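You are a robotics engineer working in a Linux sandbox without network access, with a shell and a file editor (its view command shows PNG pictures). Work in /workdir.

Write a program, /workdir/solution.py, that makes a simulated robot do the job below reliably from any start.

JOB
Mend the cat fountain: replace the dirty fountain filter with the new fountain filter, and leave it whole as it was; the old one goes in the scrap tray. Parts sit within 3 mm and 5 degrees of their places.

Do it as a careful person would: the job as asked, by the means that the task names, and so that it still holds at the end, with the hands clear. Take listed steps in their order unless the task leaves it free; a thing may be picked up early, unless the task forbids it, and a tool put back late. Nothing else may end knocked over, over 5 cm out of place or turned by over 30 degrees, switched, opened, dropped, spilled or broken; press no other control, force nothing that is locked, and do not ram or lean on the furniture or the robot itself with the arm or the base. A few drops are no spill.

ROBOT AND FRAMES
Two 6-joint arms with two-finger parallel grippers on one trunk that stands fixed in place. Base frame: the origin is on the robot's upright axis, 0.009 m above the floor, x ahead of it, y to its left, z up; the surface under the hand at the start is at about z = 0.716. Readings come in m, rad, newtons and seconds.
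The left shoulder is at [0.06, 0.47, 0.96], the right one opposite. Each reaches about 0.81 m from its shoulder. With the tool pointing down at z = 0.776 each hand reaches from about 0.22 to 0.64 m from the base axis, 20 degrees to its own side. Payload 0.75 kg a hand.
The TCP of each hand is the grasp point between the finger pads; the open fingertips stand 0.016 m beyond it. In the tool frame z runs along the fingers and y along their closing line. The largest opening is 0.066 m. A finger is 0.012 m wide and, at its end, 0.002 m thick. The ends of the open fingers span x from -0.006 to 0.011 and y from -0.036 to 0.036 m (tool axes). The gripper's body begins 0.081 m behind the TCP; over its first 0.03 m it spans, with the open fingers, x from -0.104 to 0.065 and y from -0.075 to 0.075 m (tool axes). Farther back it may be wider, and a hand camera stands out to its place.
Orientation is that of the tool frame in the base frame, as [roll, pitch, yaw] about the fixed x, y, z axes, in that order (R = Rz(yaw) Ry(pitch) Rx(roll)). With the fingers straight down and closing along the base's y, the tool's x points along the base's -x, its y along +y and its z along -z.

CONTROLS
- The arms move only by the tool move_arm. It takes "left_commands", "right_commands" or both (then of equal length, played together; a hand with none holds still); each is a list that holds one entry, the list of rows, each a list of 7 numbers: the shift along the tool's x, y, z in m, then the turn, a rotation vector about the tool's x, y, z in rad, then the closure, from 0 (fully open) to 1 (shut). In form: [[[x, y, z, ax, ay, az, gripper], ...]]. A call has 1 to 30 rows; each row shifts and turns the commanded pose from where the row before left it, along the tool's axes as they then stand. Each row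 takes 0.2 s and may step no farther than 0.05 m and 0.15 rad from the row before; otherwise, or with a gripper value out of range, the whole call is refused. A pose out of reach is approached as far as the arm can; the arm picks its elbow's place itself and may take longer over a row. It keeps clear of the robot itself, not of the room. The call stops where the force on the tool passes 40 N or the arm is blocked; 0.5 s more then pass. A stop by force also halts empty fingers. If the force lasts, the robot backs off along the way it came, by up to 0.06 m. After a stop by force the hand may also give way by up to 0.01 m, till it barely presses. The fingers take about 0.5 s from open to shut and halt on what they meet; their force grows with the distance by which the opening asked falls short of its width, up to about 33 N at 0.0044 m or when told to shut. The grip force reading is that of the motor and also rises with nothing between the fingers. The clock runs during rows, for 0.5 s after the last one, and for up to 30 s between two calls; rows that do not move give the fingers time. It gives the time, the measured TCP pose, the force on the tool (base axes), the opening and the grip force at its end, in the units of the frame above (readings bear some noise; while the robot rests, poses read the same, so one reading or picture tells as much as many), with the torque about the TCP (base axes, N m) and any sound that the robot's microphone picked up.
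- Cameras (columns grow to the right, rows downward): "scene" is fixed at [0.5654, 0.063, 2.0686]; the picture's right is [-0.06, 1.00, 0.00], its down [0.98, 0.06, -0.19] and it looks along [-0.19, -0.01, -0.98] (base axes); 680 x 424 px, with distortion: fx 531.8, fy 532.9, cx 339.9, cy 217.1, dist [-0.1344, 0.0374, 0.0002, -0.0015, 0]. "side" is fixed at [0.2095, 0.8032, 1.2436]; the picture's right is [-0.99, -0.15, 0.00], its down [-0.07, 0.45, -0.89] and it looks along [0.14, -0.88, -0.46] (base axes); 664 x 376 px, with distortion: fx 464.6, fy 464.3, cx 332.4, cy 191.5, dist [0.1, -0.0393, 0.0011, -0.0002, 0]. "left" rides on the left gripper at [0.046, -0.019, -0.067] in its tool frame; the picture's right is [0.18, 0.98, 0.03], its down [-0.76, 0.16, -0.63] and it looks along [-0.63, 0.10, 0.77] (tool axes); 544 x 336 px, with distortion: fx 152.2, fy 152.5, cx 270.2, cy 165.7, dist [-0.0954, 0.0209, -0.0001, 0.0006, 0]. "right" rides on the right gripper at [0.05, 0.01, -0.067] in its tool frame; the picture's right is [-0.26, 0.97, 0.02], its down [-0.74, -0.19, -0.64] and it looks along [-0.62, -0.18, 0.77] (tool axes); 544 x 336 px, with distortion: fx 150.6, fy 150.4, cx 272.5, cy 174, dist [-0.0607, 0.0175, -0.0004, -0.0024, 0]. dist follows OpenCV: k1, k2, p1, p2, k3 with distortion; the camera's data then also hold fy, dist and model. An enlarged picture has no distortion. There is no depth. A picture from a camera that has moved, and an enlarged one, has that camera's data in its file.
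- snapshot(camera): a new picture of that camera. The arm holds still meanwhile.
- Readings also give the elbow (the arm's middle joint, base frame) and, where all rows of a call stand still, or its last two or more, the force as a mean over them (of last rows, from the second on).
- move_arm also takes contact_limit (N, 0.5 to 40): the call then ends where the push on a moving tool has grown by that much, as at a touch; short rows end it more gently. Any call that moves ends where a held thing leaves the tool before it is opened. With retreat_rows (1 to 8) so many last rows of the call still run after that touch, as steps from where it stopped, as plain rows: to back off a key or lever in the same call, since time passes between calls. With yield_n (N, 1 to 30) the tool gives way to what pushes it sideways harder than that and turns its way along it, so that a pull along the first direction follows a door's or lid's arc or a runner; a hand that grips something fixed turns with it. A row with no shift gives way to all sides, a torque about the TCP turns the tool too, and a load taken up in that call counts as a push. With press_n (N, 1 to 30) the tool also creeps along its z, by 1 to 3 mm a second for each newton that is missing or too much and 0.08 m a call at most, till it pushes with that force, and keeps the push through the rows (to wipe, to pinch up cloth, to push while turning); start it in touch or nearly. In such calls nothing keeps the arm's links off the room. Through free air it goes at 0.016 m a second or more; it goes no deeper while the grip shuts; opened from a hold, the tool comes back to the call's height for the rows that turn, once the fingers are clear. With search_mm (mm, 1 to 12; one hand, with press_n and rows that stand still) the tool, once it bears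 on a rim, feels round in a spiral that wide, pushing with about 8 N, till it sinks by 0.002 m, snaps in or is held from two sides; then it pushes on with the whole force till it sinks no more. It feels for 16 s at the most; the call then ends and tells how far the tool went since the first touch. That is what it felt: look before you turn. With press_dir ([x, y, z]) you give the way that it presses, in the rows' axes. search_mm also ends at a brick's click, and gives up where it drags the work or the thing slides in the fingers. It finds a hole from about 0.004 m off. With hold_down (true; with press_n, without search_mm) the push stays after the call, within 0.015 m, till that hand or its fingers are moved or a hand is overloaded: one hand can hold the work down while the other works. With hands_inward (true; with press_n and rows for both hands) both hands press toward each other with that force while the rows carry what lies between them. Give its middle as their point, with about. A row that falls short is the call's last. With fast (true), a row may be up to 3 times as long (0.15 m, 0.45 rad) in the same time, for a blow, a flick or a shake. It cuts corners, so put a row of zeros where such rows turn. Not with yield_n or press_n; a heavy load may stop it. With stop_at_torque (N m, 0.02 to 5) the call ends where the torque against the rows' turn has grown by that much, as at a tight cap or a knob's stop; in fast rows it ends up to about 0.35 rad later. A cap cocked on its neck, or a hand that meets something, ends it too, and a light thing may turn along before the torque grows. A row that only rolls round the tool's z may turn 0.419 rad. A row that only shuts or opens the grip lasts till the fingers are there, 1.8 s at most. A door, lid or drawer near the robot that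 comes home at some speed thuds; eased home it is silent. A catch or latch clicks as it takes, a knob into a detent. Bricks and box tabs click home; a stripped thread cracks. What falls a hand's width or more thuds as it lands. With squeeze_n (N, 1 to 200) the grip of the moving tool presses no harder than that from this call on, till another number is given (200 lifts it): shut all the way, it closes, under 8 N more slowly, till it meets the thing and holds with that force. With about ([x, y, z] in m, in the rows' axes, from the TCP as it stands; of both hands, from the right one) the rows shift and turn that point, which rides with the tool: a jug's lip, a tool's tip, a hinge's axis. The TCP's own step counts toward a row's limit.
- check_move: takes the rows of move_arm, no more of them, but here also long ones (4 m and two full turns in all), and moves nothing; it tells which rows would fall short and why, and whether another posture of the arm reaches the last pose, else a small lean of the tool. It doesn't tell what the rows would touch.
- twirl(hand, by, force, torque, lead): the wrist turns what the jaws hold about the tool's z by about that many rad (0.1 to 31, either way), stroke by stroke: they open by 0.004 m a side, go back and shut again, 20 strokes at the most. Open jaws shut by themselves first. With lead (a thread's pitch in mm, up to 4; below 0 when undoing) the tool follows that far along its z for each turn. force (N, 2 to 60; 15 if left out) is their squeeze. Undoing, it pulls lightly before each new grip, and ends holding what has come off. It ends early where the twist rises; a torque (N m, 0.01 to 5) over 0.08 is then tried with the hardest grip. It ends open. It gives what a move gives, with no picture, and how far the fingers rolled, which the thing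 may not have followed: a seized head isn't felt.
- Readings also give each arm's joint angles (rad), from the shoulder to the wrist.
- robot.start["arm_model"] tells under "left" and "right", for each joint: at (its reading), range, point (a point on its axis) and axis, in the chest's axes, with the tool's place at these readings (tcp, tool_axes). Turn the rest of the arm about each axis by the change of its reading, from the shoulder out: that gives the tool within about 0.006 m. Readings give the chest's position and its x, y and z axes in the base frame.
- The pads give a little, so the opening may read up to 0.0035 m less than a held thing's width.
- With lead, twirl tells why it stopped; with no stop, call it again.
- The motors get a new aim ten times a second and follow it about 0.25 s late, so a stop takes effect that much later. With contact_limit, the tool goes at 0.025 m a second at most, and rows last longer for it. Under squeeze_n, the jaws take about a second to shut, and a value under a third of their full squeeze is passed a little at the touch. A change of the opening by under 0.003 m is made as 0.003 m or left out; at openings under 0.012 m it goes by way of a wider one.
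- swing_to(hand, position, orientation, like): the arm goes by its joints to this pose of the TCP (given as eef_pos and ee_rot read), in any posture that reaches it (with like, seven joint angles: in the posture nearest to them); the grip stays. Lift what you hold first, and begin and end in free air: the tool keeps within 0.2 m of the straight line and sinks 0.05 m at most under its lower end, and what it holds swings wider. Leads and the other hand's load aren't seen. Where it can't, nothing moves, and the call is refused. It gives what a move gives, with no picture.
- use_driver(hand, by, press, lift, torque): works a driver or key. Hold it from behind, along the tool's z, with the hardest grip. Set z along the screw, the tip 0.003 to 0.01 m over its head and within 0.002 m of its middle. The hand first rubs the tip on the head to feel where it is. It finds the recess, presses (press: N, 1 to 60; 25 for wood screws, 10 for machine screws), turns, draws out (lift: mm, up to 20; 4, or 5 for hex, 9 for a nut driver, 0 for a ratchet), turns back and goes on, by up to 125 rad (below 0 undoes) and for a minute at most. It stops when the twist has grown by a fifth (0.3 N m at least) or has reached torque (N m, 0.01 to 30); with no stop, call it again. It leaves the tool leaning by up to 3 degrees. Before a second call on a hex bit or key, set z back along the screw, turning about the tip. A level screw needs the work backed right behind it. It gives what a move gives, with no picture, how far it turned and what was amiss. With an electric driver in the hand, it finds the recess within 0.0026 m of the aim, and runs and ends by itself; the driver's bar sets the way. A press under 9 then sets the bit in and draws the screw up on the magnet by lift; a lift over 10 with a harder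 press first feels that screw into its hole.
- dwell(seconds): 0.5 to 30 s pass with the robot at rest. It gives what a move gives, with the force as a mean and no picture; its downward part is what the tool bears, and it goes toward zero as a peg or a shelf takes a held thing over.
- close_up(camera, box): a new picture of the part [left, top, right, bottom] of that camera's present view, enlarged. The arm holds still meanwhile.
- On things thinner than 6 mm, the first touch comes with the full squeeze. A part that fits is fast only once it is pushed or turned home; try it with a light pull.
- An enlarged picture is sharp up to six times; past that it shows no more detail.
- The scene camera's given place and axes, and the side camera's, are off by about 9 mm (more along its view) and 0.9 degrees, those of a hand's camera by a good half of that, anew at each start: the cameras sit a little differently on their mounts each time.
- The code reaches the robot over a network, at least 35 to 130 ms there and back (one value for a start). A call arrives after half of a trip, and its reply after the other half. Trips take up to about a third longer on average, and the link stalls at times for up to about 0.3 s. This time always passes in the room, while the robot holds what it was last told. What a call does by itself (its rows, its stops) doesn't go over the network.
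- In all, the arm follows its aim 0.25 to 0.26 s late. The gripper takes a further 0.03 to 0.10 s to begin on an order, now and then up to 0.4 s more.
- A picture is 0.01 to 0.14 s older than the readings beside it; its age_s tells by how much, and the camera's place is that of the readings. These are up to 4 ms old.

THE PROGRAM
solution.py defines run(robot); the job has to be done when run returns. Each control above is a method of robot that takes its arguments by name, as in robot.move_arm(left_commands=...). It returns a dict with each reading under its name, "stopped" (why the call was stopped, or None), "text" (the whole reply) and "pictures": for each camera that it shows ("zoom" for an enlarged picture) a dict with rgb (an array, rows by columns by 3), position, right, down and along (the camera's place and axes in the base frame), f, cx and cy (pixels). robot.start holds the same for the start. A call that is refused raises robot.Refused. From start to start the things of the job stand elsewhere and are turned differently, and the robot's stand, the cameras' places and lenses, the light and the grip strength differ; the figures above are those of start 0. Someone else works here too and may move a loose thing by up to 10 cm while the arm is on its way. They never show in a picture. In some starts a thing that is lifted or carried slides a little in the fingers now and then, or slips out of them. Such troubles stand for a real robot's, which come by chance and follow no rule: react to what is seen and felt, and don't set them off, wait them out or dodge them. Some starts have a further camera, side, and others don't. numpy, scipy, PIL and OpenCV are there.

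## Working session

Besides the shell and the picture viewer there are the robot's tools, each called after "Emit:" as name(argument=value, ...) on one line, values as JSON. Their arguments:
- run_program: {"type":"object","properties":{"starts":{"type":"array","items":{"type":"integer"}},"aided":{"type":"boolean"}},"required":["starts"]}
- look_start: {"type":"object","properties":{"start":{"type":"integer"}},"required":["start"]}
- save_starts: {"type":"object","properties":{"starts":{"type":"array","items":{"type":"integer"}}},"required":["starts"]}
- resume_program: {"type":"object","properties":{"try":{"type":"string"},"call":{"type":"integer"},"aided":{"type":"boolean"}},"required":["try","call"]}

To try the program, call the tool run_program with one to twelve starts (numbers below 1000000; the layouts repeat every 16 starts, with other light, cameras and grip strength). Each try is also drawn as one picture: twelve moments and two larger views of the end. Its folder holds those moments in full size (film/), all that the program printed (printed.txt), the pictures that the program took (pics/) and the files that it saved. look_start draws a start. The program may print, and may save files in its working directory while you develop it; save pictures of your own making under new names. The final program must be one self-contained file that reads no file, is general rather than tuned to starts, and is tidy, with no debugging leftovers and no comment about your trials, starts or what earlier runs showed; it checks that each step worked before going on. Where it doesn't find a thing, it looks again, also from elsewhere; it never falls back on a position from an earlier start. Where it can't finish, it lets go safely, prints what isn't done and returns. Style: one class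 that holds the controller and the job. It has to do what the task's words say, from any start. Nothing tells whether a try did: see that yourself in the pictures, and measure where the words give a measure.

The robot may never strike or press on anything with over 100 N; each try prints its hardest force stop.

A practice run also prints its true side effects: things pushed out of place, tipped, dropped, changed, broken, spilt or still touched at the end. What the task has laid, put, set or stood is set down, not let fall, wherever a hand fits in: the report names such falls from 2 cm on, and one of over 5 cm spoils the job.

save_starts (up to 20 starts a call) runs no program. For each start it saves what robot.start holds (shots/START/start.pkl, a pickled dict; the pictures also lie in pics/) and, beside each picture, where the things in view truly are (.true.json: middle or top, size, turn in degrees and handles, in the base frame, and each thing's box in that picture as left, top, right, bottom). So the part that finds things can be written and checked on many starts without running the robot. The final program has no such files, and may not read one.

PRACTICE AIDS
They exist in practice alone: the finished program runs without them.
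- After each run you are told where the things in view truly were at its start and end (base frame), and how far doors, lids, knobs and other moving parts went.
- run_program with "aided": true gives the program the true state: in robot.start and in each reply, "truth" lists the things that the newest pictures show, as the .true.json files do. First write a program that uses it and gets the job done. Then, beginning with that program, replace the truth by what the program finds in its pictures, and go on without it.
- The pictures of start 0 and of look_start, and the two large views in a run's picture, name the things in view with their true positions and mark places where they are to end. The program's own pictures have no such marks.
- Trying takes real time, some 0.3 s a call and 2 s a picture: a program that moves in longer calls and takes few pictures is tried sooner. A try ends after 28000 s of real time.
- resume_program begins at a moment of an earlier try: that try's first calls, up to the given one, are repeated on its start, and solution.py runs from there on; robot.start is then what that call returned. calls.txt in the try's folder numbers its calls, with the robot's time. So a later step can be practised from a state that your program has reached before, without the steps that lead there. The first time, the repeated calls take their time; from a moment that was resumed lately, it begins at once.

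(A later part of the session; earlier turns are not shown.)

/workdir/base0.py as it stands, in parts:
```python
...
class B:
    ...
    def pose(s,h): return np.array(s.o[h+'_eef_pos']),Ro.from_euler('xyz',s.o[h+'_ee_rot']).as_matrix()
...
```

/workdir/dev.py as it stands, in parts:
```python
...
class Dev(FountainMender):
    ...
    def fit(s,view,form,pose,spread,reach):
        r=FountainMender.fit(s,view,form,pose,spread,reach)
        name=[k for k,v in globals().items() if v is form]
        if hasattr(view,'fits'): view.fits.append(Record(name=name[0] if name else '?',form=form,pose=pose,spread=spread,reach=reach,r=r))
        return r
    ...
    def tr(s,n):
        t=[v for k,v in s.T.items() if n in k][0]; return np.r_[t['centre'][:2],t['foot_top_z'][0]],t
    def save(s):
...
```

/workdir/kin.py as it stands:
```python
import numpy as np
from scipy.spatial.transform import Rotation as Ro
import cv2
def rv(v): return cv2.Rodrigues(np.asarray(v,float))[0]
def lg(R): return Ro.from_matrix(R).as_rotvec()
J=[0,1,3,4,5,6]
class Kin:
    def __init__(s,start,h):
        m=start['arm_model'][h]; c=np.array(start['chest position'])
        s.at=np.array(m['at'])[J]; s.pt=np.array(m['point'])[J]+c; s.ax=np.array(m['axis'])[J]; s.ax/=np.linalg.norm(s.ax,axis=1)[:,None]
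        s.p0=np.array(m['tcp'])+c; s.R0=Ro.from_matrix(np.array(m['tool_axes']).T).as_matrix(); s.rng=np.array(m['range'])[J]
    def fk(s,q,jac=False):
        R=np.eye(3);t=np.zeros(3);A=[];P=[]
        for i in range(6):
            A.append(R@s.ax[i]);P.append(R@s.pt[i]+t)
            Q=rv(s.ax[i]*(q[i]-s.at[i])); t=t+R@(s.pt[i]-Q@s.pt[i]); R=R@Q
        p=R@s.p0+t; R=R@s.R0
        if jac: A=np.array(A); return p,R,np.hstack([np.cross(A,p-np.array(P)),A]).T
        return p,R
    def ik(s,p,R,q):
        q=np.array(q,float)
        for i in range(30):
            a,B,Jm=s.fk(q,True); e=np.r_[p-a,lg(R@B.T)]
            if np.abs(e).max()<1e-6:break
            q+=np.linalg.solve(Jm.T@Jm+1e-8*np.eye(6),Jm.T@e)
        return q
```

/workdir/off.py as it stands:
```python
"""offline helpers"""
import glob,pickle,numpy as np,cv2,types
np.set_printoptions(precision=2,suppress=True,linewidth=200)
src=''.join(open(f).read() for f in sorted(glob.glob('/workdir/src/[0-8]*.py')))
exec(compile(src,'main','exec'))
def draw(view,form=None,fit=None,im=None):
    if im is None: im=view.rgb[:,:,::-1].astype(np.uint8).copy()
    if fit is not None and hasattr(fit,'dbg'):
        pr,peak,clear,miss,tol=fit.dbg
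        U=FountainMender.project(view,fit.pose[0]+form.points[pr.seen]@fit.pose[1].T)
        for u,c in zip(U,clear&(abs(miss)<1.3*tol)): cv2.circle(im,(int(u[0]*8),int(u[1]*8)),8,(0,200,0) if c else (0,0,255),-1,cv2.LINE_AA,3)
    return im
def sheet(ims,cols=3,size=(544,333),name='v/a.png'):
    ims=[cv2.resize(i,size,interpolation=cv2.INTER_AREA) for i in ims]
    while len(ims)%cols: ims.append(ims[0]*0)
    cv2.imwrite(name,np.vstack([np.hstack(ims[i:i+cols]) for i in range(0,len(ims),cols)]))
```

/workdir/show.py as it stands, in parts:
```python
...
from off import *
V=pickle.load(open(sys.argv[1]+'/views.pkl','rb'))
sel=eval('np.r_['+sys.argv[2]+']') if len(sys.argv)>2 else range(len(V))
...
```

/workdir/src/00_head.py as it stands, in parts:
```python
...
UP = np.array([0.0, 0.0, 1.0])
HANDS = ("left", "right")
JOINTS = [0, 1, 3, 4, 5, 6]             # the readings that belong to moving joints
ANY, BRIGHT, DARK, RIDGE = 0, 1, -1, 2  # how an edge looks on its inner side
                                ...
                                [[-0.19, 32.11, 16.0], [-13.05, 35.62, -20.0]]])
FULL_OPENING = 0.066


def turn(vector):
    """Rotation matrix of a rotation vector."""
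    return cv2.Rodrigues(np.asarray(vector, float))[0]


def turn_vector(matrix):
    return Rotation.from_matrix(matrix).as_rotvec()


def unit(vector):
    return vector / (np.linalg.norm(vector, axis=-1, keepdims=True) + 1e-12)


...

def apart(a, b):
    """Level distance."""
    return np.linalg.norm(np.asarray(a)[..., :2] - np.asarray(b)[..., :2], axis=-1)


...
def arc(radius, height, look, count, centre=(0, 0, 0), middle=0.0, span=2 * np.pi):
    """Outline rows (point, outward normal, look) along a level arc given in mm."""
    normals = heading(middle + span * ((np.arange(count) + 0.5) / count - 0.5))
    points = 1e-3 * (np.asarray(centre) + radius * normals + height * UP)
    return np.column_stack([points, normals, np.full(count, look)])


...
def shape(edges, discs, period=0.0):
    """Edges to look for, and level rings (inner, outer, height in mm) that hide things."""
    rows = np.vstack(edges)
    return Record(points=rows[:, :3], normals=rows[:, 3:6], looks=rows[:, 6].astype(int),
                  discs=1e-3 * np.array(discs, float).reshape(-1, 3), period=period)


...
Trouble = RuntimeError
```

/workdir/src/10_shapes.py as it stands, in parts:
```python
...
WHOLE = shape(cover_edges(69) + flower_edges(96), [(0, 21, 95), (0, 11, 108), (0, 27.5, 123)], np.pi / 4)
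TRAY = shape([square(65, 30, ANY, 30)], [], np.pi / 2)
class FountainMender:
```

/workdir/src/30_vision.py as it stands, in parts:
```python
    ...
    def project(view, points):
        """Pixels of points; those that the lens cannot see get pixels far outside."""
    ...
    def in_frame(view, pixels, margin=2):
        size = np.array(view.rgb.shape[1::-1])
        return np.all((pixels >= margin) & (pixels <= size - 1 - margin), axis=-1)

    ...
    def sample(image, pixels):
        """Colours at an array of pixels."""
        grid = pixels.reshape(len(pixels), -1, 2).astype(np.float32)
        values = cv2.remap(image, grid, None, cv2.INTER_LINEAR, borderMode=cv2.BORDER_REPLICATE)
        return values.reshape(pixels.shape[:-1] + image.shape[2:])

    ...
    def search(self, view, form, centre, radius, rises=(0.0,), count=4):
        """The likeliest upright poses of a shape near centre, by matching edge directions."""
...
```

Emit:
run_program(starts=[12,13,14,15,18,19,23,27,28,30,31,17], aided=true)

```text
start 12: the program ran to its end; ended at 9 s after 11 calls; force stops 0; side effects: none; picture: runs/011_start12/film.png
truly, at the start (base frame, m): cat fountain basin middle [0.327, 0.027, 0.778], turned -32.0 degrees; new fountain filter middle [0.471, 0.17, 0.738], turned -75.0 degrees; fountain cover middle [0.327, 0.027, 0.807], turned -32.0 degrees; flower spout middle [0.327, 0.027, 0.836], turned -32.0 degrees; scrap top [0.574, 0.0, 0.728], turned -37.0 degrees; leaflet middle [0.654, 0.248, 0.82], turned -35.0 degrees; scrap tray middle [0.574, 0.0, 0.739], turned -37.0 degrees
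truly, at the end (base frame, m): cat fountain basin middle [0.327, 0.027, 0.778], turned -32.0 degrees; new fountain filter middle [0.471, 0.17, 0.738], turned -75.0 degrees; fountain cover middle [0.327, 0.027, 0.807], turned -32.0 degrees; flower spout middle [0.327, 0.027, 0.836], turned -32.0 degrees; scrap top [0.574, 0.0, 0.728], turned -37.0 degrees; nose cone middle [0.14, 0.506, 0.734], turned -26.0 degrees; brass thumb nut middle [0.26, 0.75, 0.732], turned 9.0 degrees

start 13: the program ran to its end; ended at 10 s after 11 calls; force stops 0; side effects: none; picture: runs/011_start13/film.png
truly, at the start (base frame, m): cat fountain basin middle [0.359, -0.004, 0.787], turned -86.0 degrees; new fountain filter middle [0.522, 0.19, 0.747], turned 91.0 degrees; fountain cover middle [0.359, -0.004, 0.816], turned -86.0 degrees; flower spout middle [0.359, -0.004, 0.845], turned -86.0 degrees; scrap top [0.424, -0.228, 0.738], turned -112.0 degrees; scrap tray middle [0.424, -0.228, 0.749], turned -112.0 degrees; leaflet middle [0.624, -0.154, 0.829], turned -108.0 degrees
truly, at the end (base frame, m): cat fountain basin middle [0.359, -0.004, 0.787], turned -86.0 degrees; new fountain filter middle [0.522, 0.19, 0.747], turned 91.0 degrees; fountain cover middle [0.359, -0.004, 0.816], turned -86.0 degrees; flower spout middle [0.359, -0.004, 0.845], turned -86.0 degrees; scrap top [0.424, -0.228, 0.738], turned -112.0 degrees

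start 14: the program ran to its end; ended at 9 s after 11 calls; force stops 0; side effects: none; picture: runs/011_start14/film.png
truly, at the start (base frame, m): cat fountain basin middle [0.468, -0.108, 0.784], turned -78.0 degrees; new fountain filter middle [0.364, 0.129, 0.744], turned 24.0 degrees; fountain cover middle [0.468, -0.108, 0.813], turned -78.0 degrees; flower spout middle [0.468, -0.108, 0.842], turned -78.0 degrees; scrap top [0.387, -0.267, 0.735], turned -95.0 degrees; scrap tray middle [0.387, -0.267, 0.746], turned -95.0 degrees
truly, at the end (base frame, m): cat fountain basin middle [0.468, -0.108, 0.784], turned -78.0 degrees; new fountain filter middle [0.364, 0.129, 0.744], turned 24.0 degrees; fountain cover middle [0.468, -0.108, 0.813], turned -78.0 degrees; flower spout middle [0.468, -0.108, 0.842], turned -78.0 degrees; scrap top [0.387, -0.267, 0.735], turned -95.0 degrees; scrap tray middle [0.387, -0.267, 0.746], turned -95.0 degrees

start 15: the program ran to its end; ended at 10 s after 11 calls; force stops 0; side effects: none; picture: runs/011_start15/film.png
truly, at the start (base frame, m): cat fountain basin middle [0.404, 0.126, 0.783], turned -91.0 degrees; new fountain filter middle [0.389, 0.338, 0.743], turned 47.0 degrees; fountain cover middle [0.404, 0.126, 0.812], turned -91.0 degrees; flower spout middle [0.404, 0.126, 0.841], turned -91.0 degrees; scrap top [0.504, -0.116, 0.733], turned -64.0 degrees; scrap tray middle [0.504, -0.116, 0.744], turned -64.0 degrees; leaflet middle [0.71, 0.152, 0.825], turned -76.0 degrees
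truly, at the end (base frame, m): cat fountain basin middle [0.404, 0.126, 0.783], turned -91.0 degrees; new fountain filter middle [0.389, 0.338, 0.743], turned 47.0 degrees; fountain cover middle [0.404, 0.126, 0.812], turned -91.0 degrees; flower spout middle [0.404, 0.126, 0.841], turned -91.0 degrees; scrap top [0.504, -0.116, 0.733], turned -64.0 degrees; nose cone middle [0.537, 0.556, 0.739], turned -74.0 degrees; three-vaned rotor middle [0.49, 0.72, 0.745], turned -25.0 degrees

start 18: the program ran to its end; ended at 9 s after 11 calls; force stops 0; side effects: none; picture: runs/011_start18/film.png
truly, at the start (base frame, m): cat fountain basin middle [0.442, -0.02, 0.788], turned -72.0 degrees; new fountain filter middle [0.365, 0.173, 0.748], turned 85.0 degrees; fountain cover middle [0.442, -0.02, 0.817], turned -72.0 degrees; flower spout middle [0.442, -0.02, 0.846], turned -72.0 degrees; scrap top [0.519, -0.263, 0.738], turned -102.0 degrees; scrap tray middle [0.519, -0.263, 0.749], turned -102.0 degrees; leaflet middle [0.652, -0.004, 0.83], turned -77.0 degrees
truly, at the end (base frame, m): cat fountain basin middle [0.442, -0.02, 0.788], turned -72.0 degrees; new fountain filter middle [0.365, 0.173, 0.748], turned 85.0 degrees; fountain cover middle [0.442, -0.02, 0.817], turned -72.0 degrees; flower spout middle [0.442, -0.02, 0.846], turned -72.0 degrees; scrap top [0.519, -0.263, 0.738], turned -102.0 degrees

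start 19: the program ran to its end; ended at 10 s after 11 calls; force stops 0; side effects: none; picture: runs/011_start19/film.png
truly, at the start (base frame, m): cat fountain basin middle [0.467, -0.057, 0.784], turned -115.0 degrees; new fountain filter middle [0.382, 0.134, 0.744], turned 67.0 degrees; fountain cover middle [0.467, -0.057, 0.813], turned -115.0 degrees; flower spout middle [0.467, -0.057, 0.842], turned -115.0 degrees; scrap top [0.431, -0.239, 0.735], turned -107.0 degrees; scrap tray middle [0.431, -0.239, 0.746], turned -107.0 degrees; leaflet middle [0.678, -0.084, 0.827], turned -103.0 degrees
truly, at the end (base frame, m): cat fountain basin middle [0.467, -0.057, 0.784], turned -115.0 degrees; new fountain filter middle [0.382, 0.134, 0.744], turned 67.0 degrees; fountain cover middle [0.467, -0.057, 0.813], turned -115.0 degrees; flower spout middle [0.467, -0.057, 0.842], turned -115.0 degrees; scrap top [0.431, -0.239, 0.735], turned -107.0 degrees

start 23: the program ran to its end; ended at 10 s after 11 calls; force stops 0; side effects: none; picture: runs/011_start23/film.png
truly, at the start (base frame, m): cat fountain basin middle [0.365, -0.112, 0.783], turned -85.0 degrees; new fountain filter middle [0.429, 0.06, 0.743], turned -154.0 degrees; fountain cover middle [0.365, -0.112, 0.812], turned -85.0 degrees; flower spout middle [0.365, -0.112, 0.841], turned -85.0 degrees; scrap top [0.365, -0.321, 0.734], turned -111.0 degrees; scrap tray middle [0.365, -0.321, 0.745], turned -111.0 degrees; leaflet middle [0.676, -0.084, 0.826], turned -81.0 degrees; nose cone middle [0.578, 0.285, 0.739], turned -155.0 degrees
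truly, at the end (base frame, m): cat fountain basin middle [0.365, -0.112, 0.783], turned -85.0 degrees; new fountain filter middle [0.429, 0.06, 0.743], turned -154.0 degrees; fountain cover middle [0.365, -0.112, 0.812], turned -85.0 degrees; flower spout middle [0.365, -0.112, 0.841], turned -85.0 degrees; scrap top [0.365, -0.321, 0.734], turned -111.0 degrees; scrap tray middle [0.365, -0.321, 0.745], turned -111.0 degrees

start 27: the program ran to its end; ended at 9 s after 11 calls; force stops 0; side effects: none; picture: runs/011_start27/film.png
truly, at the start (base frame, m): cat fountain basin middle [0.424, -0.032, 0.774], turned -84.0 degrees; new fountain filter middle [0.379, 0.166, 0.734], turned -17.0 degrees; fountain cover middle [0.424, -0.032, 0.803], turned -84.0 degrees; flower spout middle [0.424, -0.032, 0.832], turned -84.0 degrees; scrap top [0.513, -0.237, 0.724], turned -97.0 degrees; scrap tray middle [0.513, -0.237, 0.735], turned -97.0 degrees; nose cone middle [0.511, 0.415, 0.73], turned -90.0 degrees; leaflet middle [0.723, 0.089, 0.816], turned -55.0 degrees
truly, at the end (base frame, m): cat fountain basin middle [0.424, -0.032, 0.774], turned -84.0 degrees; new fountain filter middle [0.379, 0.166, 0.734], turned -17.0 degrees; fountain cover middle [0.424, -0.032, 0.803], turned -84.0 degrees; flower spout middle [0.424, -0.032, 0.832], turned -84.0 degrees; scrap top [0.513, -0.237, 0.724], turned -97.0 degrees; three-vaned rotor middle [0.505, 0.643, 0.736], turned -138.0 degrees; nose cone middle [0.511, 0.415, 0.73], turned -90.0 degrees

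start 28: the program ran to its end; ended at 10 s after 11 calls; force stops 0; side effects: none; picture: runs/011_start28/film.png
truly, at the start (base frame, m): cat fountain basin middle [0.304, -0.063, 0.77], turned -77.0 degrees; new fountain filter middle [0.507, -0.065, 0.73], turned -120.0 degrees; fountain cover middle [0.304, -0.063, 0.799], turned -77.0 degrees; flower spout middle [0.304, -0.063, 0.828], turned -77.0 degrees; scrap top [0.459, -0.257, 0.721], turned -82.0 degrees; scrap tray middle [0.459, -0.257, 0.732], turned -82.0 degrees; leaflet middle [0.692, -0.138, 0.813], turned -80.0 degrees
truly, at the end (base frame, m): cat fountain basin middle [0.304, -0.063, 0.77], turned -77.0 degrees; new fountain filter middle [0.507, -0.065, 0.73], turned -120.0 degrees; fountain cover middle [0.304, -0.063, 0.799], turned -77.0 degrees; flower spout middle [0.304, -0.063, 0.828], turned -77.0 degrees; scrap top [0.459, -0.257, 0.721], turned -82.0 degrees; nose cone middle [0.51, 0.407, 0.726], turned -71.0 degrees

start 30: the program ran to its end; ended at 10 s after 11 calls; force stops 0; side effects: none; picture: runs/011_start30/film.png
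truly, at the start (base frame, m): cat fountain basin middle [0.468, -0.108, 0.784], turned -78.0 degrees; new fountain filter middle [0.364, 0.129, 0.744], turned 24.0 degrees; fountain cover middle [0.468, -0.108, 0.813], turned -78.0 degrees; flower spout middle [0.468, -0.108, 0.842], turned -78.0 degrees; scrap top [0.387, -0.267, 0.735], turned -95.0 degrees; scrap tray middle [0.387, -0.267, 0.746], turned -95.0 degrees; leaflet middle [0.709, -0.115, 0.826], turned -110.0 degrees; nose cone middle [0.582, 0.342, 0.74], turned -83.0 degrees
truly, at the end (base frame, m): cat fountain basin middle [0.468, -0.108, 0.784], turned -78.0 degrees; new fountain filter middle [0.364, 0.129, 0.744], turned 24.0 degrees; fountain cover middle [0.468, -0.108, 0.813], turned -78.0 degrees; flower spout middle [0.468, -0.108, 0.842], turned -78.0 degrees; scrap top [0.387, -0.267, 0.735], turned -95.0 degrees; scrap tray middle [0.387, -0.267, 0.746], turned -95.0 degrees

start 31: the program ran to its end; ended at 9 s after 11 calls; force stops 0; side effects: none; picture: runs/011_start31/film.png
truly, at the start (base frame, m): cat fountain basin middle [0.404, 0.126, 0.772], turned -91.0 degrees; new fountain filter middle [0.389, 0.338, 0.732], turned 47.0 degrees; fountain cover middle [0.404, 0.126, 0.801], turned -91.0 degrees; flower spout middle [0.404, 0.126, 0.83], turned -91.0 degrees; scrap top [0.504, -0.116, 0.722], turned -64.0 degrees; scrap tray middle [0.504, -0.116, 0.733], turned -64.0 degrees
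truly, at the end (base frame, m): cat fountain basin middle [0.404, 0.126, 0.772], turned -91.0 degrees; new fountain filter middle [0.389, 0.338, 0.732], turned 47.0 degrees; fountain cover middle [0.404, 0.126, 0.801], turned -91.0 degrees; flower spout middle [0.404, 0.126, 0.83], turned -91.0 degrees; scrap top [0.504, -0.116, 0.722], turned -64.0 degrees

start 17: the program ran to its end; ended at 9 s after 11 calls; force stops 0; side effects: none; picture: runs/011_start17/film.png
truly, at the start (base frame, m): cat fountain basin middle [0.435, -0.15, 0.776], turned -90.0 degrees; new fountain filter middle [0.464, 0.003, 0.736], turned 97.0 degrees; fountain cover middle [0.435, -0.15, 0.805], turned -90.0 degrees; flower spout middle [0.435, -0.15, 0.834], turned -90.0 degrees; scrap top [0.356, -0.328, 0.727], turned -95.0 degrees; scrap tray middle [0.356, -0.328, 0.738], turned -95.0 degrees; leaflet middle [0.646, -0.291, 0.819], turned -87.0 degrees
truly, at the end (base frame, m): cat fountain basin middle [0.435, -0.15, 0.776], turned -90.0 degrees; new fountain filter middle [0.464, 0.003, 0.736], turned 97.0 degrees; fountain cover middle [0.435, -0.15, 0.805], turned -90.0 degrees; flower spout middle [0.435, -0.15, 0.834], turned -90.0 degrees; scrap top [0.356, -0.328, 0.727], turned -95.0 degrees; scrap tray middle [0.356, -0.328, 0.738], turned -95.0 degrees
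```

```bash
cd /workdir && cat > an8.py <<'E'
from off import *
import sys
S=[0,1,2,3,4,5,6,7,8,9,10,11,12,13,14,15,18,19,23,28]
ims=[]
for n in S:
    d=glob.glob(f'runs/01[01]_start{n}')[0]; V=pickle.load(open(d+'/views.pkl','rb')); T,st=pickle.load(open(d+'/T.pkl','rb'))
    v=[v for v in V if v.camera=='scene'][0]; z=T['cat fountain basin']['foot_top_z'][0]
    X,Y=np.mgrid[.85:.05:-.0035,.7:-.65:-.0035]; P=np.stack([X,Y,X*0+z],-1); U=FountainMender.project(v,P)
    im=FountainMender.sample(v.rgb,U)*FountainMender.in_frame(v,U)[...,None]; im=im[:,:,::-1].copy()
    for sg in(1,-1): im[abs(apart(P,(.06,.47*sg))-.62)<.002]=(0,255,0)
    cv2.putText(im,str(n),(4,18),0,.6,(0,255,255),2); ims.append(im)
sheet(ims,5,ims[0].shape[1::-1])
E
python an8.py
```

```text
(no output)
```

View /workdir/v/a.png

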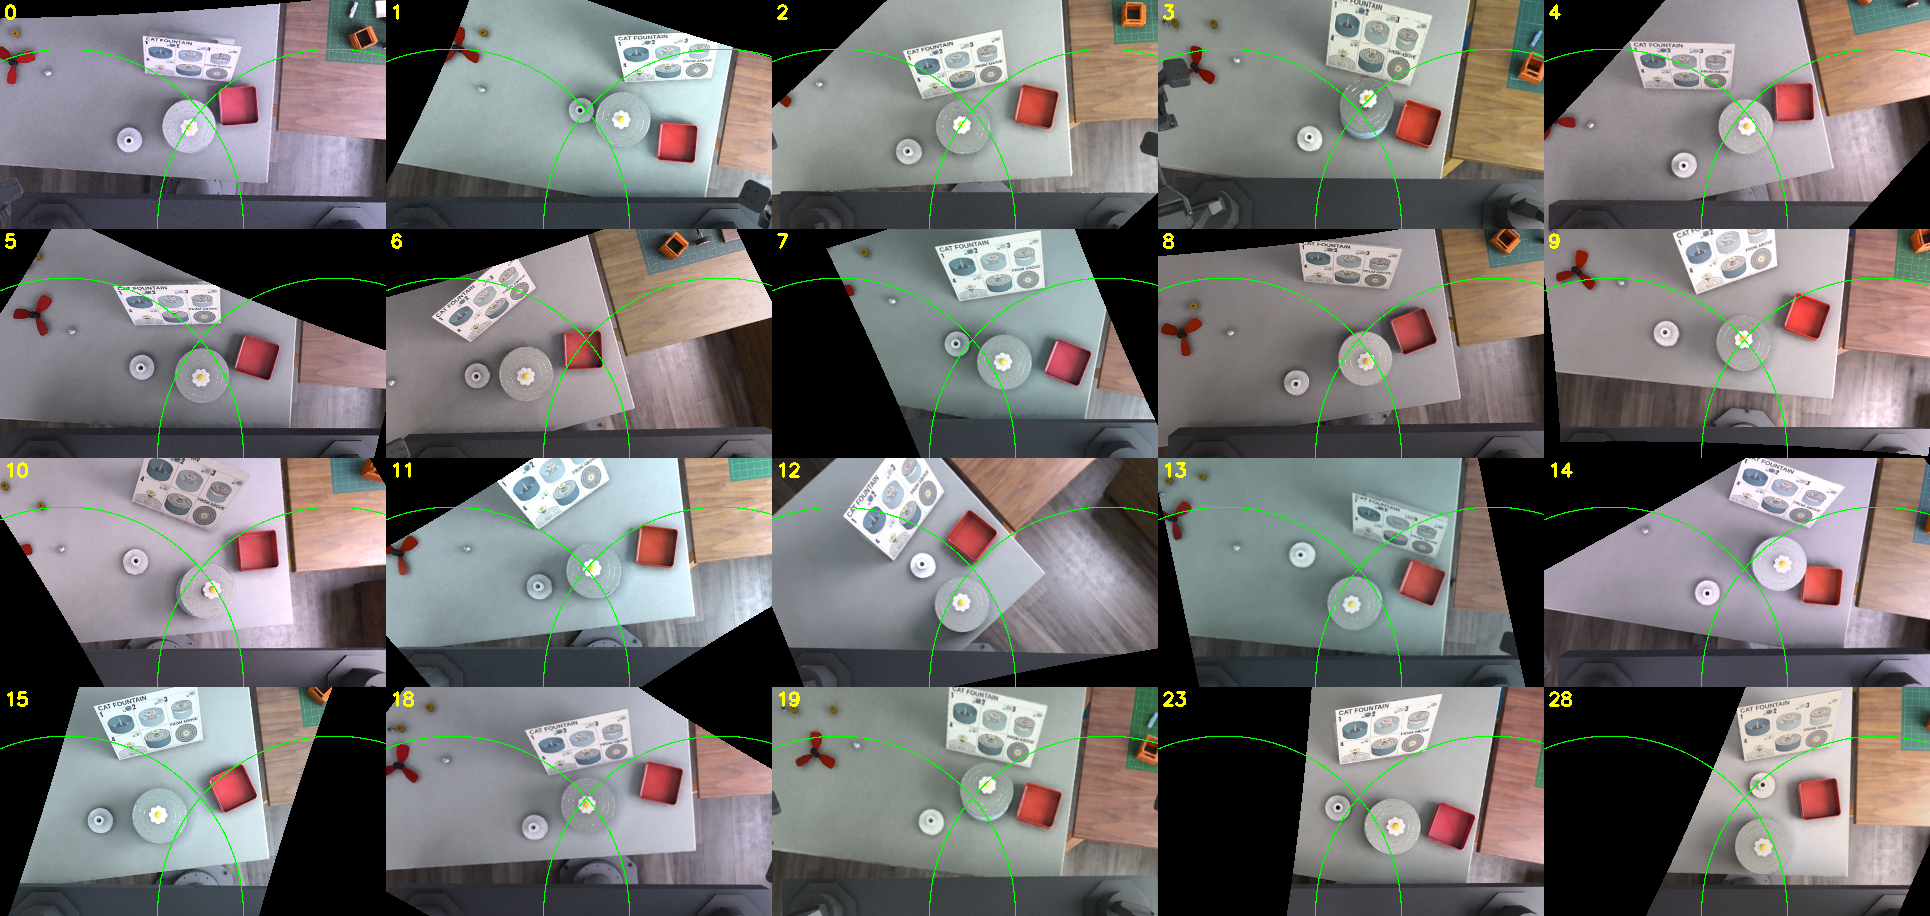

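```bash
cd /workdir && cat > an9.py <<'E'
from off import *
import sys
ims=[]
for n in [1,12,23,28]:
    d=glob.glob(f'runs/01[01]_start{n}')[0]; V=pickle.load(open(d+'/views.pkl','rb')); T,st=pickle.load(open(d+'/T.pkl','rb'))
    for c in HANDS:
        v=[v for v in V if v.camera==c][-1]; ims.append(draw(v))
    ims.append(draw(V[-2]))
sheet(ims,3,(544,336))
E
python an9.py
```

```text
(no output)
```

View /workdir/v/a.png

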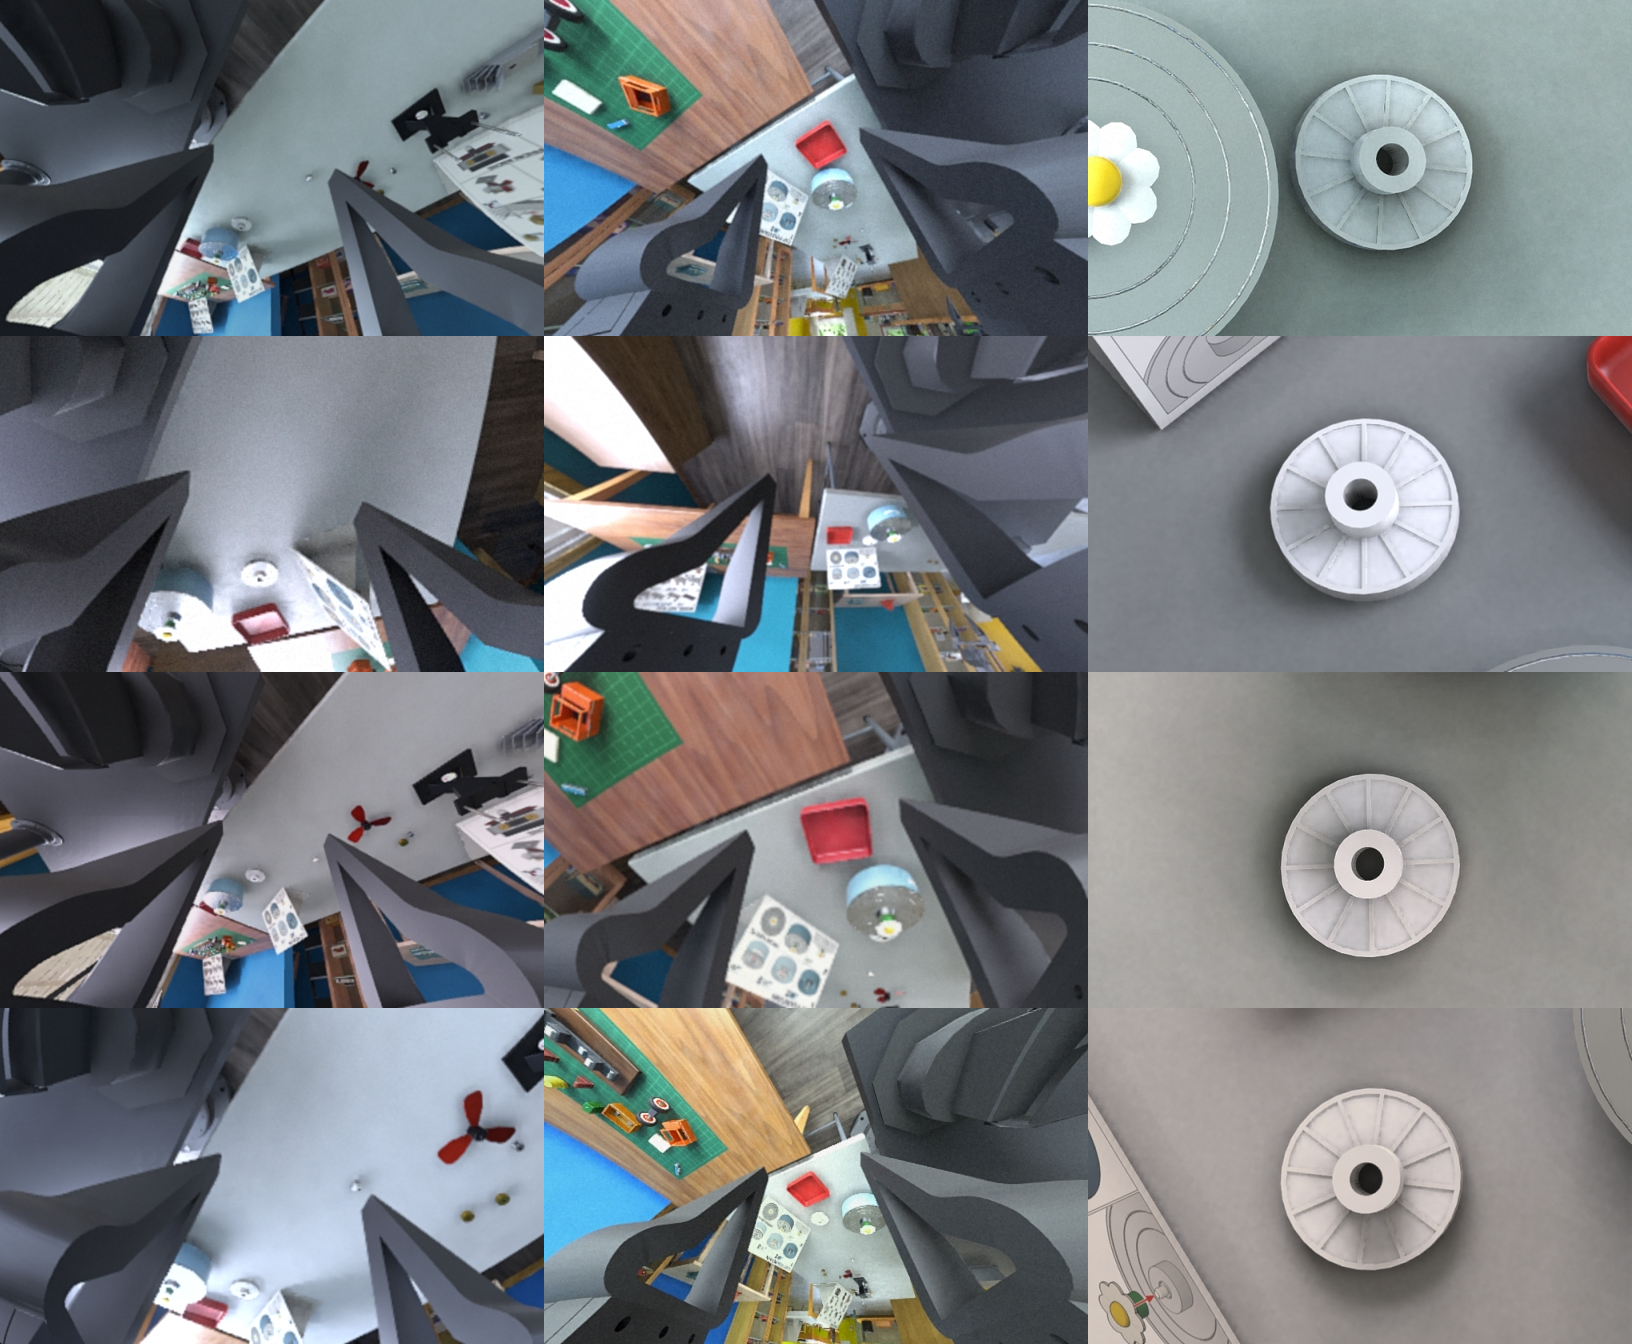

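```bash
cd /workdir && cp -r src src_v0 && cat > src/20_motion.py <<'E'
    """Controller of both arms and the job that they do."""

    def __init__(self, robot):
        self.robot = robot
        self.readings = dict(robot.start)
        self.sounds = ""
        self.scene_shift = np.zeros(3)
        self.arms = {name: self.make_arm(name) for name in HANDS}
        self.make_things()

    # ------------------------------------------------------------------ kinematics

    def make_arm(self, name):
        start = self.robot.start
        model = start["arm_model"][name]
        shoulder, elbow, wrist = np.array(model["point"])[[1, 3, 5]]
        links = np.diff([shoulder, elbow, wrist, model["tcp"]], axis=0)
        arm = Record(name=name, shoulder=shoulder + start["chest position"], links=np.linalg.norm(links, axis=1),
                     mirror=np.array([1, -np.sign(shoulder[1]), 1]), limits=np.array(model["range"])[JOINTS],
                     crank=model["at"][3] - np.arccos(unit(links[0]) @ unit(links[1])),
                     skew=np.eye(3),         # turns the tool as read into the tool as seen
                     trim=np.zeros((3, 6)),  # learnt lag of each joint, by its way of moving
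                     closure=0.0, load=None)
        position, rotation = arm.aim = self.read_pose(arm)
        camera = start["pictures"][name]
        arm.eye = rotation.T @ (np.array(camera["position"]) - position)
        arm.eye_axes = np.array([camera[key] for key in ("right", "down", "along")]) @ rotation
        return arm

    def read_pose(self, arm):
        return (np.array(self.readings[arm.name + "_eef_pos"]),
                Rotation.from_euler("xyz", self.readings[arm.name + "_ee_rot"]).as_matrix())

    def tool_pose(self, arm):
        position, rotation = self.read_pose(arm)
        return position, arm.skew @ rotation

    def joints(self, arm):
        return self.inverse(arm, *self.read_pose(arm))

    def opening(self, arm):
        return self.readings[arm.name + "_gripper_width"]

    def force(self, arm):
        return np.array(self.readings[arm.name + "_contact_force"])

    @staticmethod
    def forward(arm, joints):
        """Tool position and rotation for one or many sets of joint angles."""
        waist, shoulder, elbow = joints[..., :3].T
        upper, fore = (Rotation.from_euler("ZY", np.stack([waist, shoulder + bend], -1)) for bend in (arm.crank, elbow))
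        hand = fore * Rotation.from_euler("ZYZ", joints[..., 3:])
        position = sum(link.apply(length * UP) for link, length in zip((upper, fore, hand), arm.links))
        return arm.shoulder + position * arm.mirror, hand.as_matrix() * np.outer(arm.mirror, arm.mirror)

    @staticmethod
    def inverse(arm, position, rotation):
        """Joint angles for one or many poses; out of reach, those of the outstretched arm."""
        upper, fore, hand = arm.links
        x, y, z = ((position - hand * rotation[..., 2] - arm.shoulder) * arm.mirror).T
        bend = np.arccos(np.clip((x * x + y * y + z * z - upper ** 2 - fore ** 2) / (2 * upper * fore), -1, 1))
        slope = np.arctan2(np.hypot(x, y), z) - np.arctan2(fore * np.sin(bend), upper + fore * np.cos(bend))
        waist = np.arctan2(y, x)
        wrist = (Rotation.from_euler("ZY", np.stack([waist, slope + bend], -1)).inv()
                 * Rotation.from_matrix(rotation * np.outer(arm.mirror, arm.mirror)))
        return np.stack([waist, slope - arm.crank, bend + arm.crank, *wrist.as_euler("ZYZ").T], -1)

    # ------------------------------------------------------------------ motion

    def send(self, arm, poses):
        """Command the tool through poses; True if nothing stopped it."""
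        rows, trail = [], [arm.aim]
        for position, rotation in poses:
            start, axes = trail[-1]
            shift, twist = position - start, turn_vector(axes.T @ rotation)
            pieces = int(max(np.linalg.norm(shift) / 0.048, np.linalg.norm(twist) / 0.145)) + 1
            for k in range(1, pieces + 1):
                rows.append([float(v) for v in (*(trail[-1][1].T @ shift / pieces), *(twist / pieces), arm.closure)])
                trail.append((start + shift * k / pieces, axes @ turn(twist * k / pieces)))
        for first in range(0, len(rows), 30):
            self.readings.update(self.robot.move_arm(**{arm.name + "_commands": [rows[first:first + 30]]}))
            self.sounds += "".join(line for line in self.readings["text"].splitlines() if line.startswith("heard"))
            if self.readings["stopped"]:
                arm.aim = self.read_pose(arm)
                return False
        arm.aim = trail[-1]
        return True

    def follow(self, arm, path, push=None):
        """Lead the joints along a path, each by its sag and its friction.

        In free air (push is None) the remaining lag is learnt.  Otherwise the soft
        joints are wound up so far that the tool ends up exerting the force push."""
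        ways = (np.sign(np.gradient(path, axis=0)) * (np.ptp(path, axis=0) > 0.0008)).astype(int)
        lever = apart(self.forward(arm, path)[0], arm.shoulder)[:, None]
        lead = np.zeros(6)
        if push is not None:
            slopes = (self.forward(arm, path[-1] + 1e-5 * np.eye(6))[0] - self.forward(arm, path[-1])[0]) / 1e-5
            lead = slopes @ push / STIFFNESS
            ways = np.where(np.abs(lead) > 0.003, np.sign(lead), ways).astype(int)
        lag = SAG[0] + SAG[1] * lever - ways * (FRICTION[0] + FRICTION[1] * lever) + arm.trim[ways, np.arange(6)]
        commands = path - lag + lead
        if lead.any():
            commands = np.linspace(self.inverse(arm, *arm.aim), commands[-1], len(path) + 3)[1:]
        if not self.send(arm, zip(*self.forward(arm, commands))):
            return False
        if push is None:
            miss = np.clip(self.joints(arm) - path[-1], -0.006, 0.006)
            arm.trim[ways[-1], np.arange(6)] += 0.5 * np.abs(ways[-1]) * miss
            arm.trim = np.clip(arm.trim, -0.012, 0.012)
        return True

    def move(self, arm, position, rotation=None, speed=0.12, push=None):
        """Go directly to a pose; long level ways curve round the shoulder."""
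        start, axes = self.read_pose(arm)
        goal = axes if rotation is None else arm.skew.T @ rotation
        swing = (bearing(position - arm.shoulder) - bearing(start - arm.shoulder)) * UP
        shift = turn(-swing) @ (position - arm.shoulder) - (start - arm.shoulder)
        twist = turn_vector(axes.T @ turn(-swing) @ goal)
        shares = easing(max(np.linalg.norm(position - start) / (0.2 * speed), np.linalg.norm(twist) / 0.09))
        swings, twists = (Rotation.from_rotvec(shares * vector).as_matrix() for vector in (swing, twist))
        places = arm.shoulder + np.einsum("nij,nj->ni", swings, start - arm.shoulder + shares * shift)
        path = np.unwrap(self.inverse(arm, places, swings @ axes @ twists), axis=0)
        if self.strain(arm, path[1:]).max() == np.inf:
            raise Trouble(f"the {arm.name} hand cannot reach {np.round(position, 2)}")
        return self.follow(arm, path, push)

    @staticmethod
    def strain(arm, joints):
        """Cost of postures near joint limits, the outstretched arm or the straight wrist."""
        margin = np.minimum(joints - arm.limits[:, 0], arm.limits[:, 1] - joints).min(-1)
        margins = np.stack([margin, 0.5 * (joints[..., 2] - arm.crank), 0.6 * joints[..., 4]], -1)
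        return np.where(margins.min(-1) > 0.02, np.sum((0.15 / np.maximum(margins, 0.02)) ** 3, -1), np.inf)

    def set_jaws(self, arm, opening):
        arm.closure = float(np.clip(1 - opening / FULL_OPENING, 0, 1))
        return self.send(arm, [arm.aim] * 2)
E
python - <<'E'
import re
p='/workdir/src/00_head.py'; s=open(p).read()
s=s.replace('''FULL_OPENING = 0.066
''','''FULL_OPENING = 0.066

# The soft joints: lag in rad (at no reach, and per m of reach), stiffness in N m/rad.
SAG = 1e-3 * np.array([[0, 0, 7, 1, 1.5, 0], [0, 45, 0, 0, 0, 0]])
FRICTION = 1e-3 * np.array([[2.7, 7, 10, 3.5, 5, 3.5], [0, 26, 0, 0, 0, 0]])
STIFFNESS = np.array([160, 150, 230, 30, 30, 30])
''')
s=s.replace('''def apart(a, b):''','''def bearing(vector):
    return np.arctan2(vector[..., 1], vector[..., 0])


def easing(rows):
    """A column of shares from 0 to 1 with a gentle start and end."""
    shares = np.linspace(0, 1, int(rows) + 2)[:, None]
    return shares - 0.1 * np.sin(2 * np.pi * shares)


def apart(a, b):''')
open(p,'w').write(s)
E
cat > an10.py <<'E'
from off import *
FountainMender.make_things=lambda s:None
for d in ['runs/004_start5','runs/005_start28','runs/003_start9']:
    try: L=pickle.load(open(d+'/log.pkl','rb'))
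    except Exception as e: print(e); continue
    st=dict(L[0]['o']); st['pictures']=L[0]['pics']
    s=FountainMender(Record(start=st))
    for a in s.arms.values():
        E=[]
        for l in L:
            s.readings=l['o']; q=np.array(l['o'][a.name+'_joint angles'])[JOINTS]; qq=s.joints(a); p,R=s.forward(a,qq); p0,R0=s.read_pose(a)
            E.append(np.r_[(qq-q)*1e3,abs(p-p0).max()*1e3,abs(R-R0).max()*1e3])
        E=np.array(E); print(d,a.name,a.links*1e3,a.crank,np.median(abs(E),0),abs(E).max(0))
E
python an10.py; cat an7.py; python -c "import scipy,cv2,numpy;print(scipy.__version__,cv2.__version__,numpy.__version__)"
```

```text
runs/004_start5 left [305.82 300.06 199.73] 0.19589959128411394 [0.8  0.63 1.5  1.   1.55 0.72 0.   0.  ] [1.2  1.36 1.5  1.   1.58 1.18 0.   0.  ]
runs/004_start5 right [305.81 299.99 199.72] 0.19624098249957433 [0.52 0.48 0.72 0.95 1.18 1.21 0.   0.  ] [1.78 1.73 2.78 4.18 4.01 4.74 0.   0.  ]
runs/005_start28 left [305.82 300.03 199.82] 0.1962462156710666 [0.54 0.52 1.21 0.67 0.99 0.41 0.   0.  ] [1.02 2.66 2.18 1.46 2.44 2.05 0.   0.  ]
runs/005_start28 right [305.82 299.93 199.72] 0.19617520796497878 [0.39 0.91 1.36 1.21 2.03 1.25 0.   0.  ] [0.98 1.81 1.81 1.31 2.23 1.25 0.   0.  ]
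[Errno 2] No such file or directory: 'runs/003_start9/log.pkl'
import pickle,glob,numpy as np
from kin import *
np.set_printoptions(precision=1,suppress=True,linewidth=220)
for f,h,sl in [('runs/004_start5/log.pkl','right',slice(9,-8))]+[(f,'left',slice(-11,-5)) for f in sorted(glob.glob('runs/006_*/log.pkl'))][:0]:
    L=pickle.load(open(f,'rb')); K=Kin(L[0]['o'],h); A=[];b=[];A2=[];b2=[]
    for l in L[sl]:
        o=l['o']; q0=np.array(o[h+'_joint angles'])[J]
        q=K.ik(np.array(o[h+'_eef_pos']),Ro.from_euler('xyz',o[h+'_ee_rot']).as_matrix(),q0); c=K.ik(*l['cmd'][h],q0)
        M=np.linalg.inv(K.fk(q,True)[2].T)*(q-c)
        A.append(np.c_[M[:3],np.eye(3)]); b.append(o[h+'_contact_force']); A2.append(np.c_[M[3:],np.eye(3)]); b2.append(o[h+'_torque'])
    for A,b in((A,b),(A2,b2)):
        A=np.vstack(A); b=np.concatenate(b); x=np.linalg.lstsq(A,b,rcond=None)[0]; print(x,np.std((A@x-b).reshape(-1,3),0),np.std(b.reshape(-1,3),0))
    A=[];b=[]
    for l in L[sl]:
        o=l['o']; q0=np.array(o[h+'_joint angles'])[J]
        q=K.ik(np.array(o[h+'_eef_pos']),Ro.from_euler('xyz',o[h+'_ee_rot']).as_matrix(),q0); c=K.ik(*l['cmd'][h],q0)
        A.append(q-c); b.append(K.fk(q,True)[2][:3].T@o[h+'_contact_force'])
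    A=np.array(A);b=np.array(b)
    for j in range(6): print(j,np.polyfit(A[:,j],b[:,j],1),np.corrcoef(A[:,j],b[:,j])[0,1])
1.16.1 4.12.0 2.3.5
```

```bash
cd /workdir && cat > an11.py <<'E'
from off import *
import time
FountainMender.make_things=lambda s:None
FILTER = shape([arc(43, 12, BRIGHT, 90), arc(40.5, 12, DARK, 50),arc(16, 27, BRIGHT, 40), arc(7.8, 27, DARK, 30)], [(0, 43, 12), (0, 16, 27)])
ims=[]
for d in sorted(glob.glob('runs/01[01]_start*')):
    V=pickle.load(open(d+'/views.pkl','rb')); T,st=pickle.load(open(d+'/T.pkl','rb')); s=FountainMender(Record(start=st))
    for v in V: v.rgb=v.rgb.astype(np.float32)
    v=[v for v in V if v.camera=='scene'][0]; out=''
    for (n,f),z in zip((('basin',WHOLE),('new f',FILTER),('scrap tray',TRAY)),V[-3:]):
        t=[x for k,x in T.items() if n in k][0]; c=np.r_[t['centre'][:2],t['foot_top_z'][0]]; t0=time.time()
        P=s.search(v,f,np.array([.42,0,.725]),.5,count=5); k=[i for i,p in enumerate(P) if apart(p[0],c)<.045]; t1=time.time()
        Q=s.search(z,f,P[k[0]][0],.02,count=1); r=s.fit(z,f,Q[0],[.002,.002,.002,.02,.02,.1],.006)
        out+=f' | {k} {t1-t0:.1f}s {(r.pose[0]-c)*1e3} {r.support:.2f}'; ims.append(draw(z,f,r))
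    print(d[14:],'f %d h %.2f'%(v.f,v.place[2]),out)
sheet(ims[:9],3)
E
python an11.py
```

```text
0 f 531 h 2.07  | [0, 1, 3] 0.5s [11.29  5.95 -2.3 ] 0.81 | [0, 1, 2, 3, 4] 0.2s [14.46  5.61  1.01] 0.89 | [0, 1, 2, 3, 4] 0.4s [9.61 8.38 5.71] 0.97
1 f 448 h 1.70  | [0, 1, 4] 0.5s [ 0.75 11.71  1.17] 0.83 | [0, 1, 2, 3, 4] 0.2s [ 1.91 11.37  2.88] 0.96 | [0, 1, 2, 3] 0.4s [0.36 9.47 3.34] 0.72
10 f 400 h 1.68  | [0, 3] 0.6s [13.02 10.93 -3.17] 0.79 | [0] 0.2s [11.69 13.15 -1.92] 0.95 | [0, 1, 2, 3, 4] 0.4s [11.68 12.83 -1.38] 0.91
11 f 495 h 1.69  | [0] 0.5s [20.87 -5.28  5.66] 0.73 | [0, 4] 0.2s [20.22 -6.63  3.82] 0.89 | [0, 1, 2, 3, 4] 0.4s [17.9  -5.07  7.99] 0.74
2 f 526 h 2.12  | [0, 1] 0.5s [ 8.9  -1.75  6.58] 0.56 | [0, 1, 2, 4] 0.2s [8.46 1.26 1.3 ] 0.57 | [0, 1, 2, 3, 4] 0.4s [11.07 -6.59 -8.08] 1.00
3 f 526 h 1.96  | [0, 1, 3] 0.6s [ 19.63 -21.03   2.06] 0.68 | [0] 0.2s [ 20.5  -20.49  -0.13] 0.87 | [0, 1, 2, 3, 4] 0.4s [ 16.92 -19.77   2.64] 0.98
4 f 438 h 1.75  | [0, 1, 2, 3] 0.5s [-14.98  12.77  -1.39] 0.85 | [0, 1, 2, 3, 4] 0.2s [-13.84  14.68   1.57] 0.84 | [0, 1, 2, 3, 4] 0.4s [-18.12  14.68   0.45] 0.98
5 f 517 h 1.70  | [0, 1, 2, 3, 4] 0.5s [-3.59  3.62 -1.89] 0.84 | [0, 1, 2, 3, 4] 0.2s [-2.07  3.   -1.04] 0.97 | [0, 1, 2, 3] 0.4s [-2.34  4.52 -0.8 ] 0.98
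6 f 467 h 1.71  | [0, 1, 2, 3, 4] 0.5s [-21.22   5.56 -10.33] 0.81 | [0, 1, 2, 3, 4] 0.2s [-24.29   5.21  -9.17] 0.98 | [0, 1, 2, 3, 4] 0.4s [-16.13   8.74  -7.93] 0.97
7 f 523 h 1.70  | [0, 1, 3, 4] 0.6s [19.48 -9.02 -1.3 ] 0.82 | [0, 1, 3, 4] 0.2s [19.76 -9.68 -0.59] 0.98 | [0, 1, 2, 3, 4] 0.4s [19.12 -8.02 -1.02] 1.00
8 f 454 h 1.75  | [0, 1, 2, 3] 0.6s [  1.99   5.92 -11.97] 0.84 | [0, 1, 2, 3, 4] 0.2s [ 0.84  5.98 -9.38] 0.89 | [0, 1, 2, 3, 4] 0.4s [ 7.2  11.81 -5.79] 0.97
9 f 521 h 1.73  | [0, 1] 0.6s [-13.82   6.01  -5.02] 0.75 | [0, 2] 0.2s [-13.52   7.08  -3.71] 0.92 | [0, 1, 2, 4] 0.4s [-15.2    6.15  -9.57] 0.98
12 f 498 h 1.68  | [0, 3, 4] 0.6s [-0.47  5.85 -7.91] 0.78 | [0, 3, 4] 0.2s [ 2.04  1.58 -5.54] 0.92 | [0, 1, 2, 3, 4] 0.4s [-7.15 -0.28 -1.03] 0.86
13 f 531 h 2.08  | [0, 1, 2, 4] 0.5s [-8.84  5.27 -3.03] 0.77 | [0, 1, 2, 3, 4] 0.2s [-8.42  5.46 -5.63] 0.86 | [0, 1, 2, 3, 4] 0.4s [-6.98  5.12 -5.1 ] 0.75
14 f 414 h 1.71  | [0, 1, 2, 3, 4] 0.6s [17.73  1.77 -9.73] 0.82 | [0, 1, 2, 3, 4] 0.2s [16.32  1.83 -9.54] 0.94 | [0, 1, 2, 3, 4] 0.4s [19.75  4.14 -7.61] 0.93
15 f 531 h 1.75  | [0, 4] 0.6s [-7.62  7.41  2.42] 0.80 | [0, 3, 4] 0.2s [-4.98  7.39  2.85] 0.97 | [0, 1, 2, 3, 4] 0.4s [-9.12  6.02 -7.2 ] 0.72
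17 f 511 h 2.01  | [0, 1, 2, 3] 0.5s [6.35 4.66 0.9 ] 0.74 | [0, 2] 0.2s [3.17 4.75 2.03] 0.93 | [0, 1, 2, 3] 0.4s [ 8.52  3.46 -2.41] 0.72
18 f 431 h 1.78  | [0, 4] 0.6s [-4.1   6.32 -2.72] 0.79 | [0, 1, 2, 3, 4] 0.2s [-2.63  6.72 -2.55] 0.84 | [0, 1, 2, 3, 4] 0.4s [-5.38  5.82 -4.12] 1.00
19 f 521 h 2.02  | [0, 1, 2, 3] 0.6s [-1.88  8.83 -4.35] 0.74 | [0, 2, 3] 0.2s [-4.96  8.27 -2.87] 0.84 | [0, 1, 2, 3] 0.4s [-0.54  9.32 -7.4 ] 0.99
23 f 473 h 1.68  | [0, 1, 2, 3] 0.6s [-2.32 10.52  8.73] 0.81 | [0, 1, 2, 3, 4] 0.2s [-2.85 12.92  9.94] 0.90 | [0, 1, 2, 3, 4] 0.4s [-3.87  7.19 -4.48] 0.99
27 f 541 h 1.66  | [0, 1] 0.6s [-2.8  -5.17 -0.47] 0.81 | [0] 0.2s [-4.14 -6.59 -0.01] 0.91 | [0, 1, 2, 3, 4] 0.4s [-1.61 -6.55 -2.26] 1.00
28 f 547 h 1.70  | [0] 0.5s [-3.1   3.02  9.89] 0.79 | [0, 1, 2, 3, 4] 0.2s [-2.93  3.26  8.64] 0.94 | [0, 1, 2, 3, 4] 0.4s [-3.51  2.82  4.13] 0.95
30 f 435 h 1.73  | [0, 1, 2, 3] 0.6s [ -1.56 -12.73   1.6 ] 0.84 | [0, 1, 2, 3, 4] 0.2s [ -1.74 -12.1   -0.19] 0.90 | [0, 1, 2, 3, 4] 0.4s [ -0.23 -14.65  -5.85] 0.94
31 f 516 h 1.68  | [0] 0.5s [-1.52 12.18  2.24] 0.79 | [0] 0.2s [ 0.21 11.82  2.81] 0.94 | [0, 1, 2, 3, 4] 0.4s [-5.28 10.15  7.86] 0.69
```

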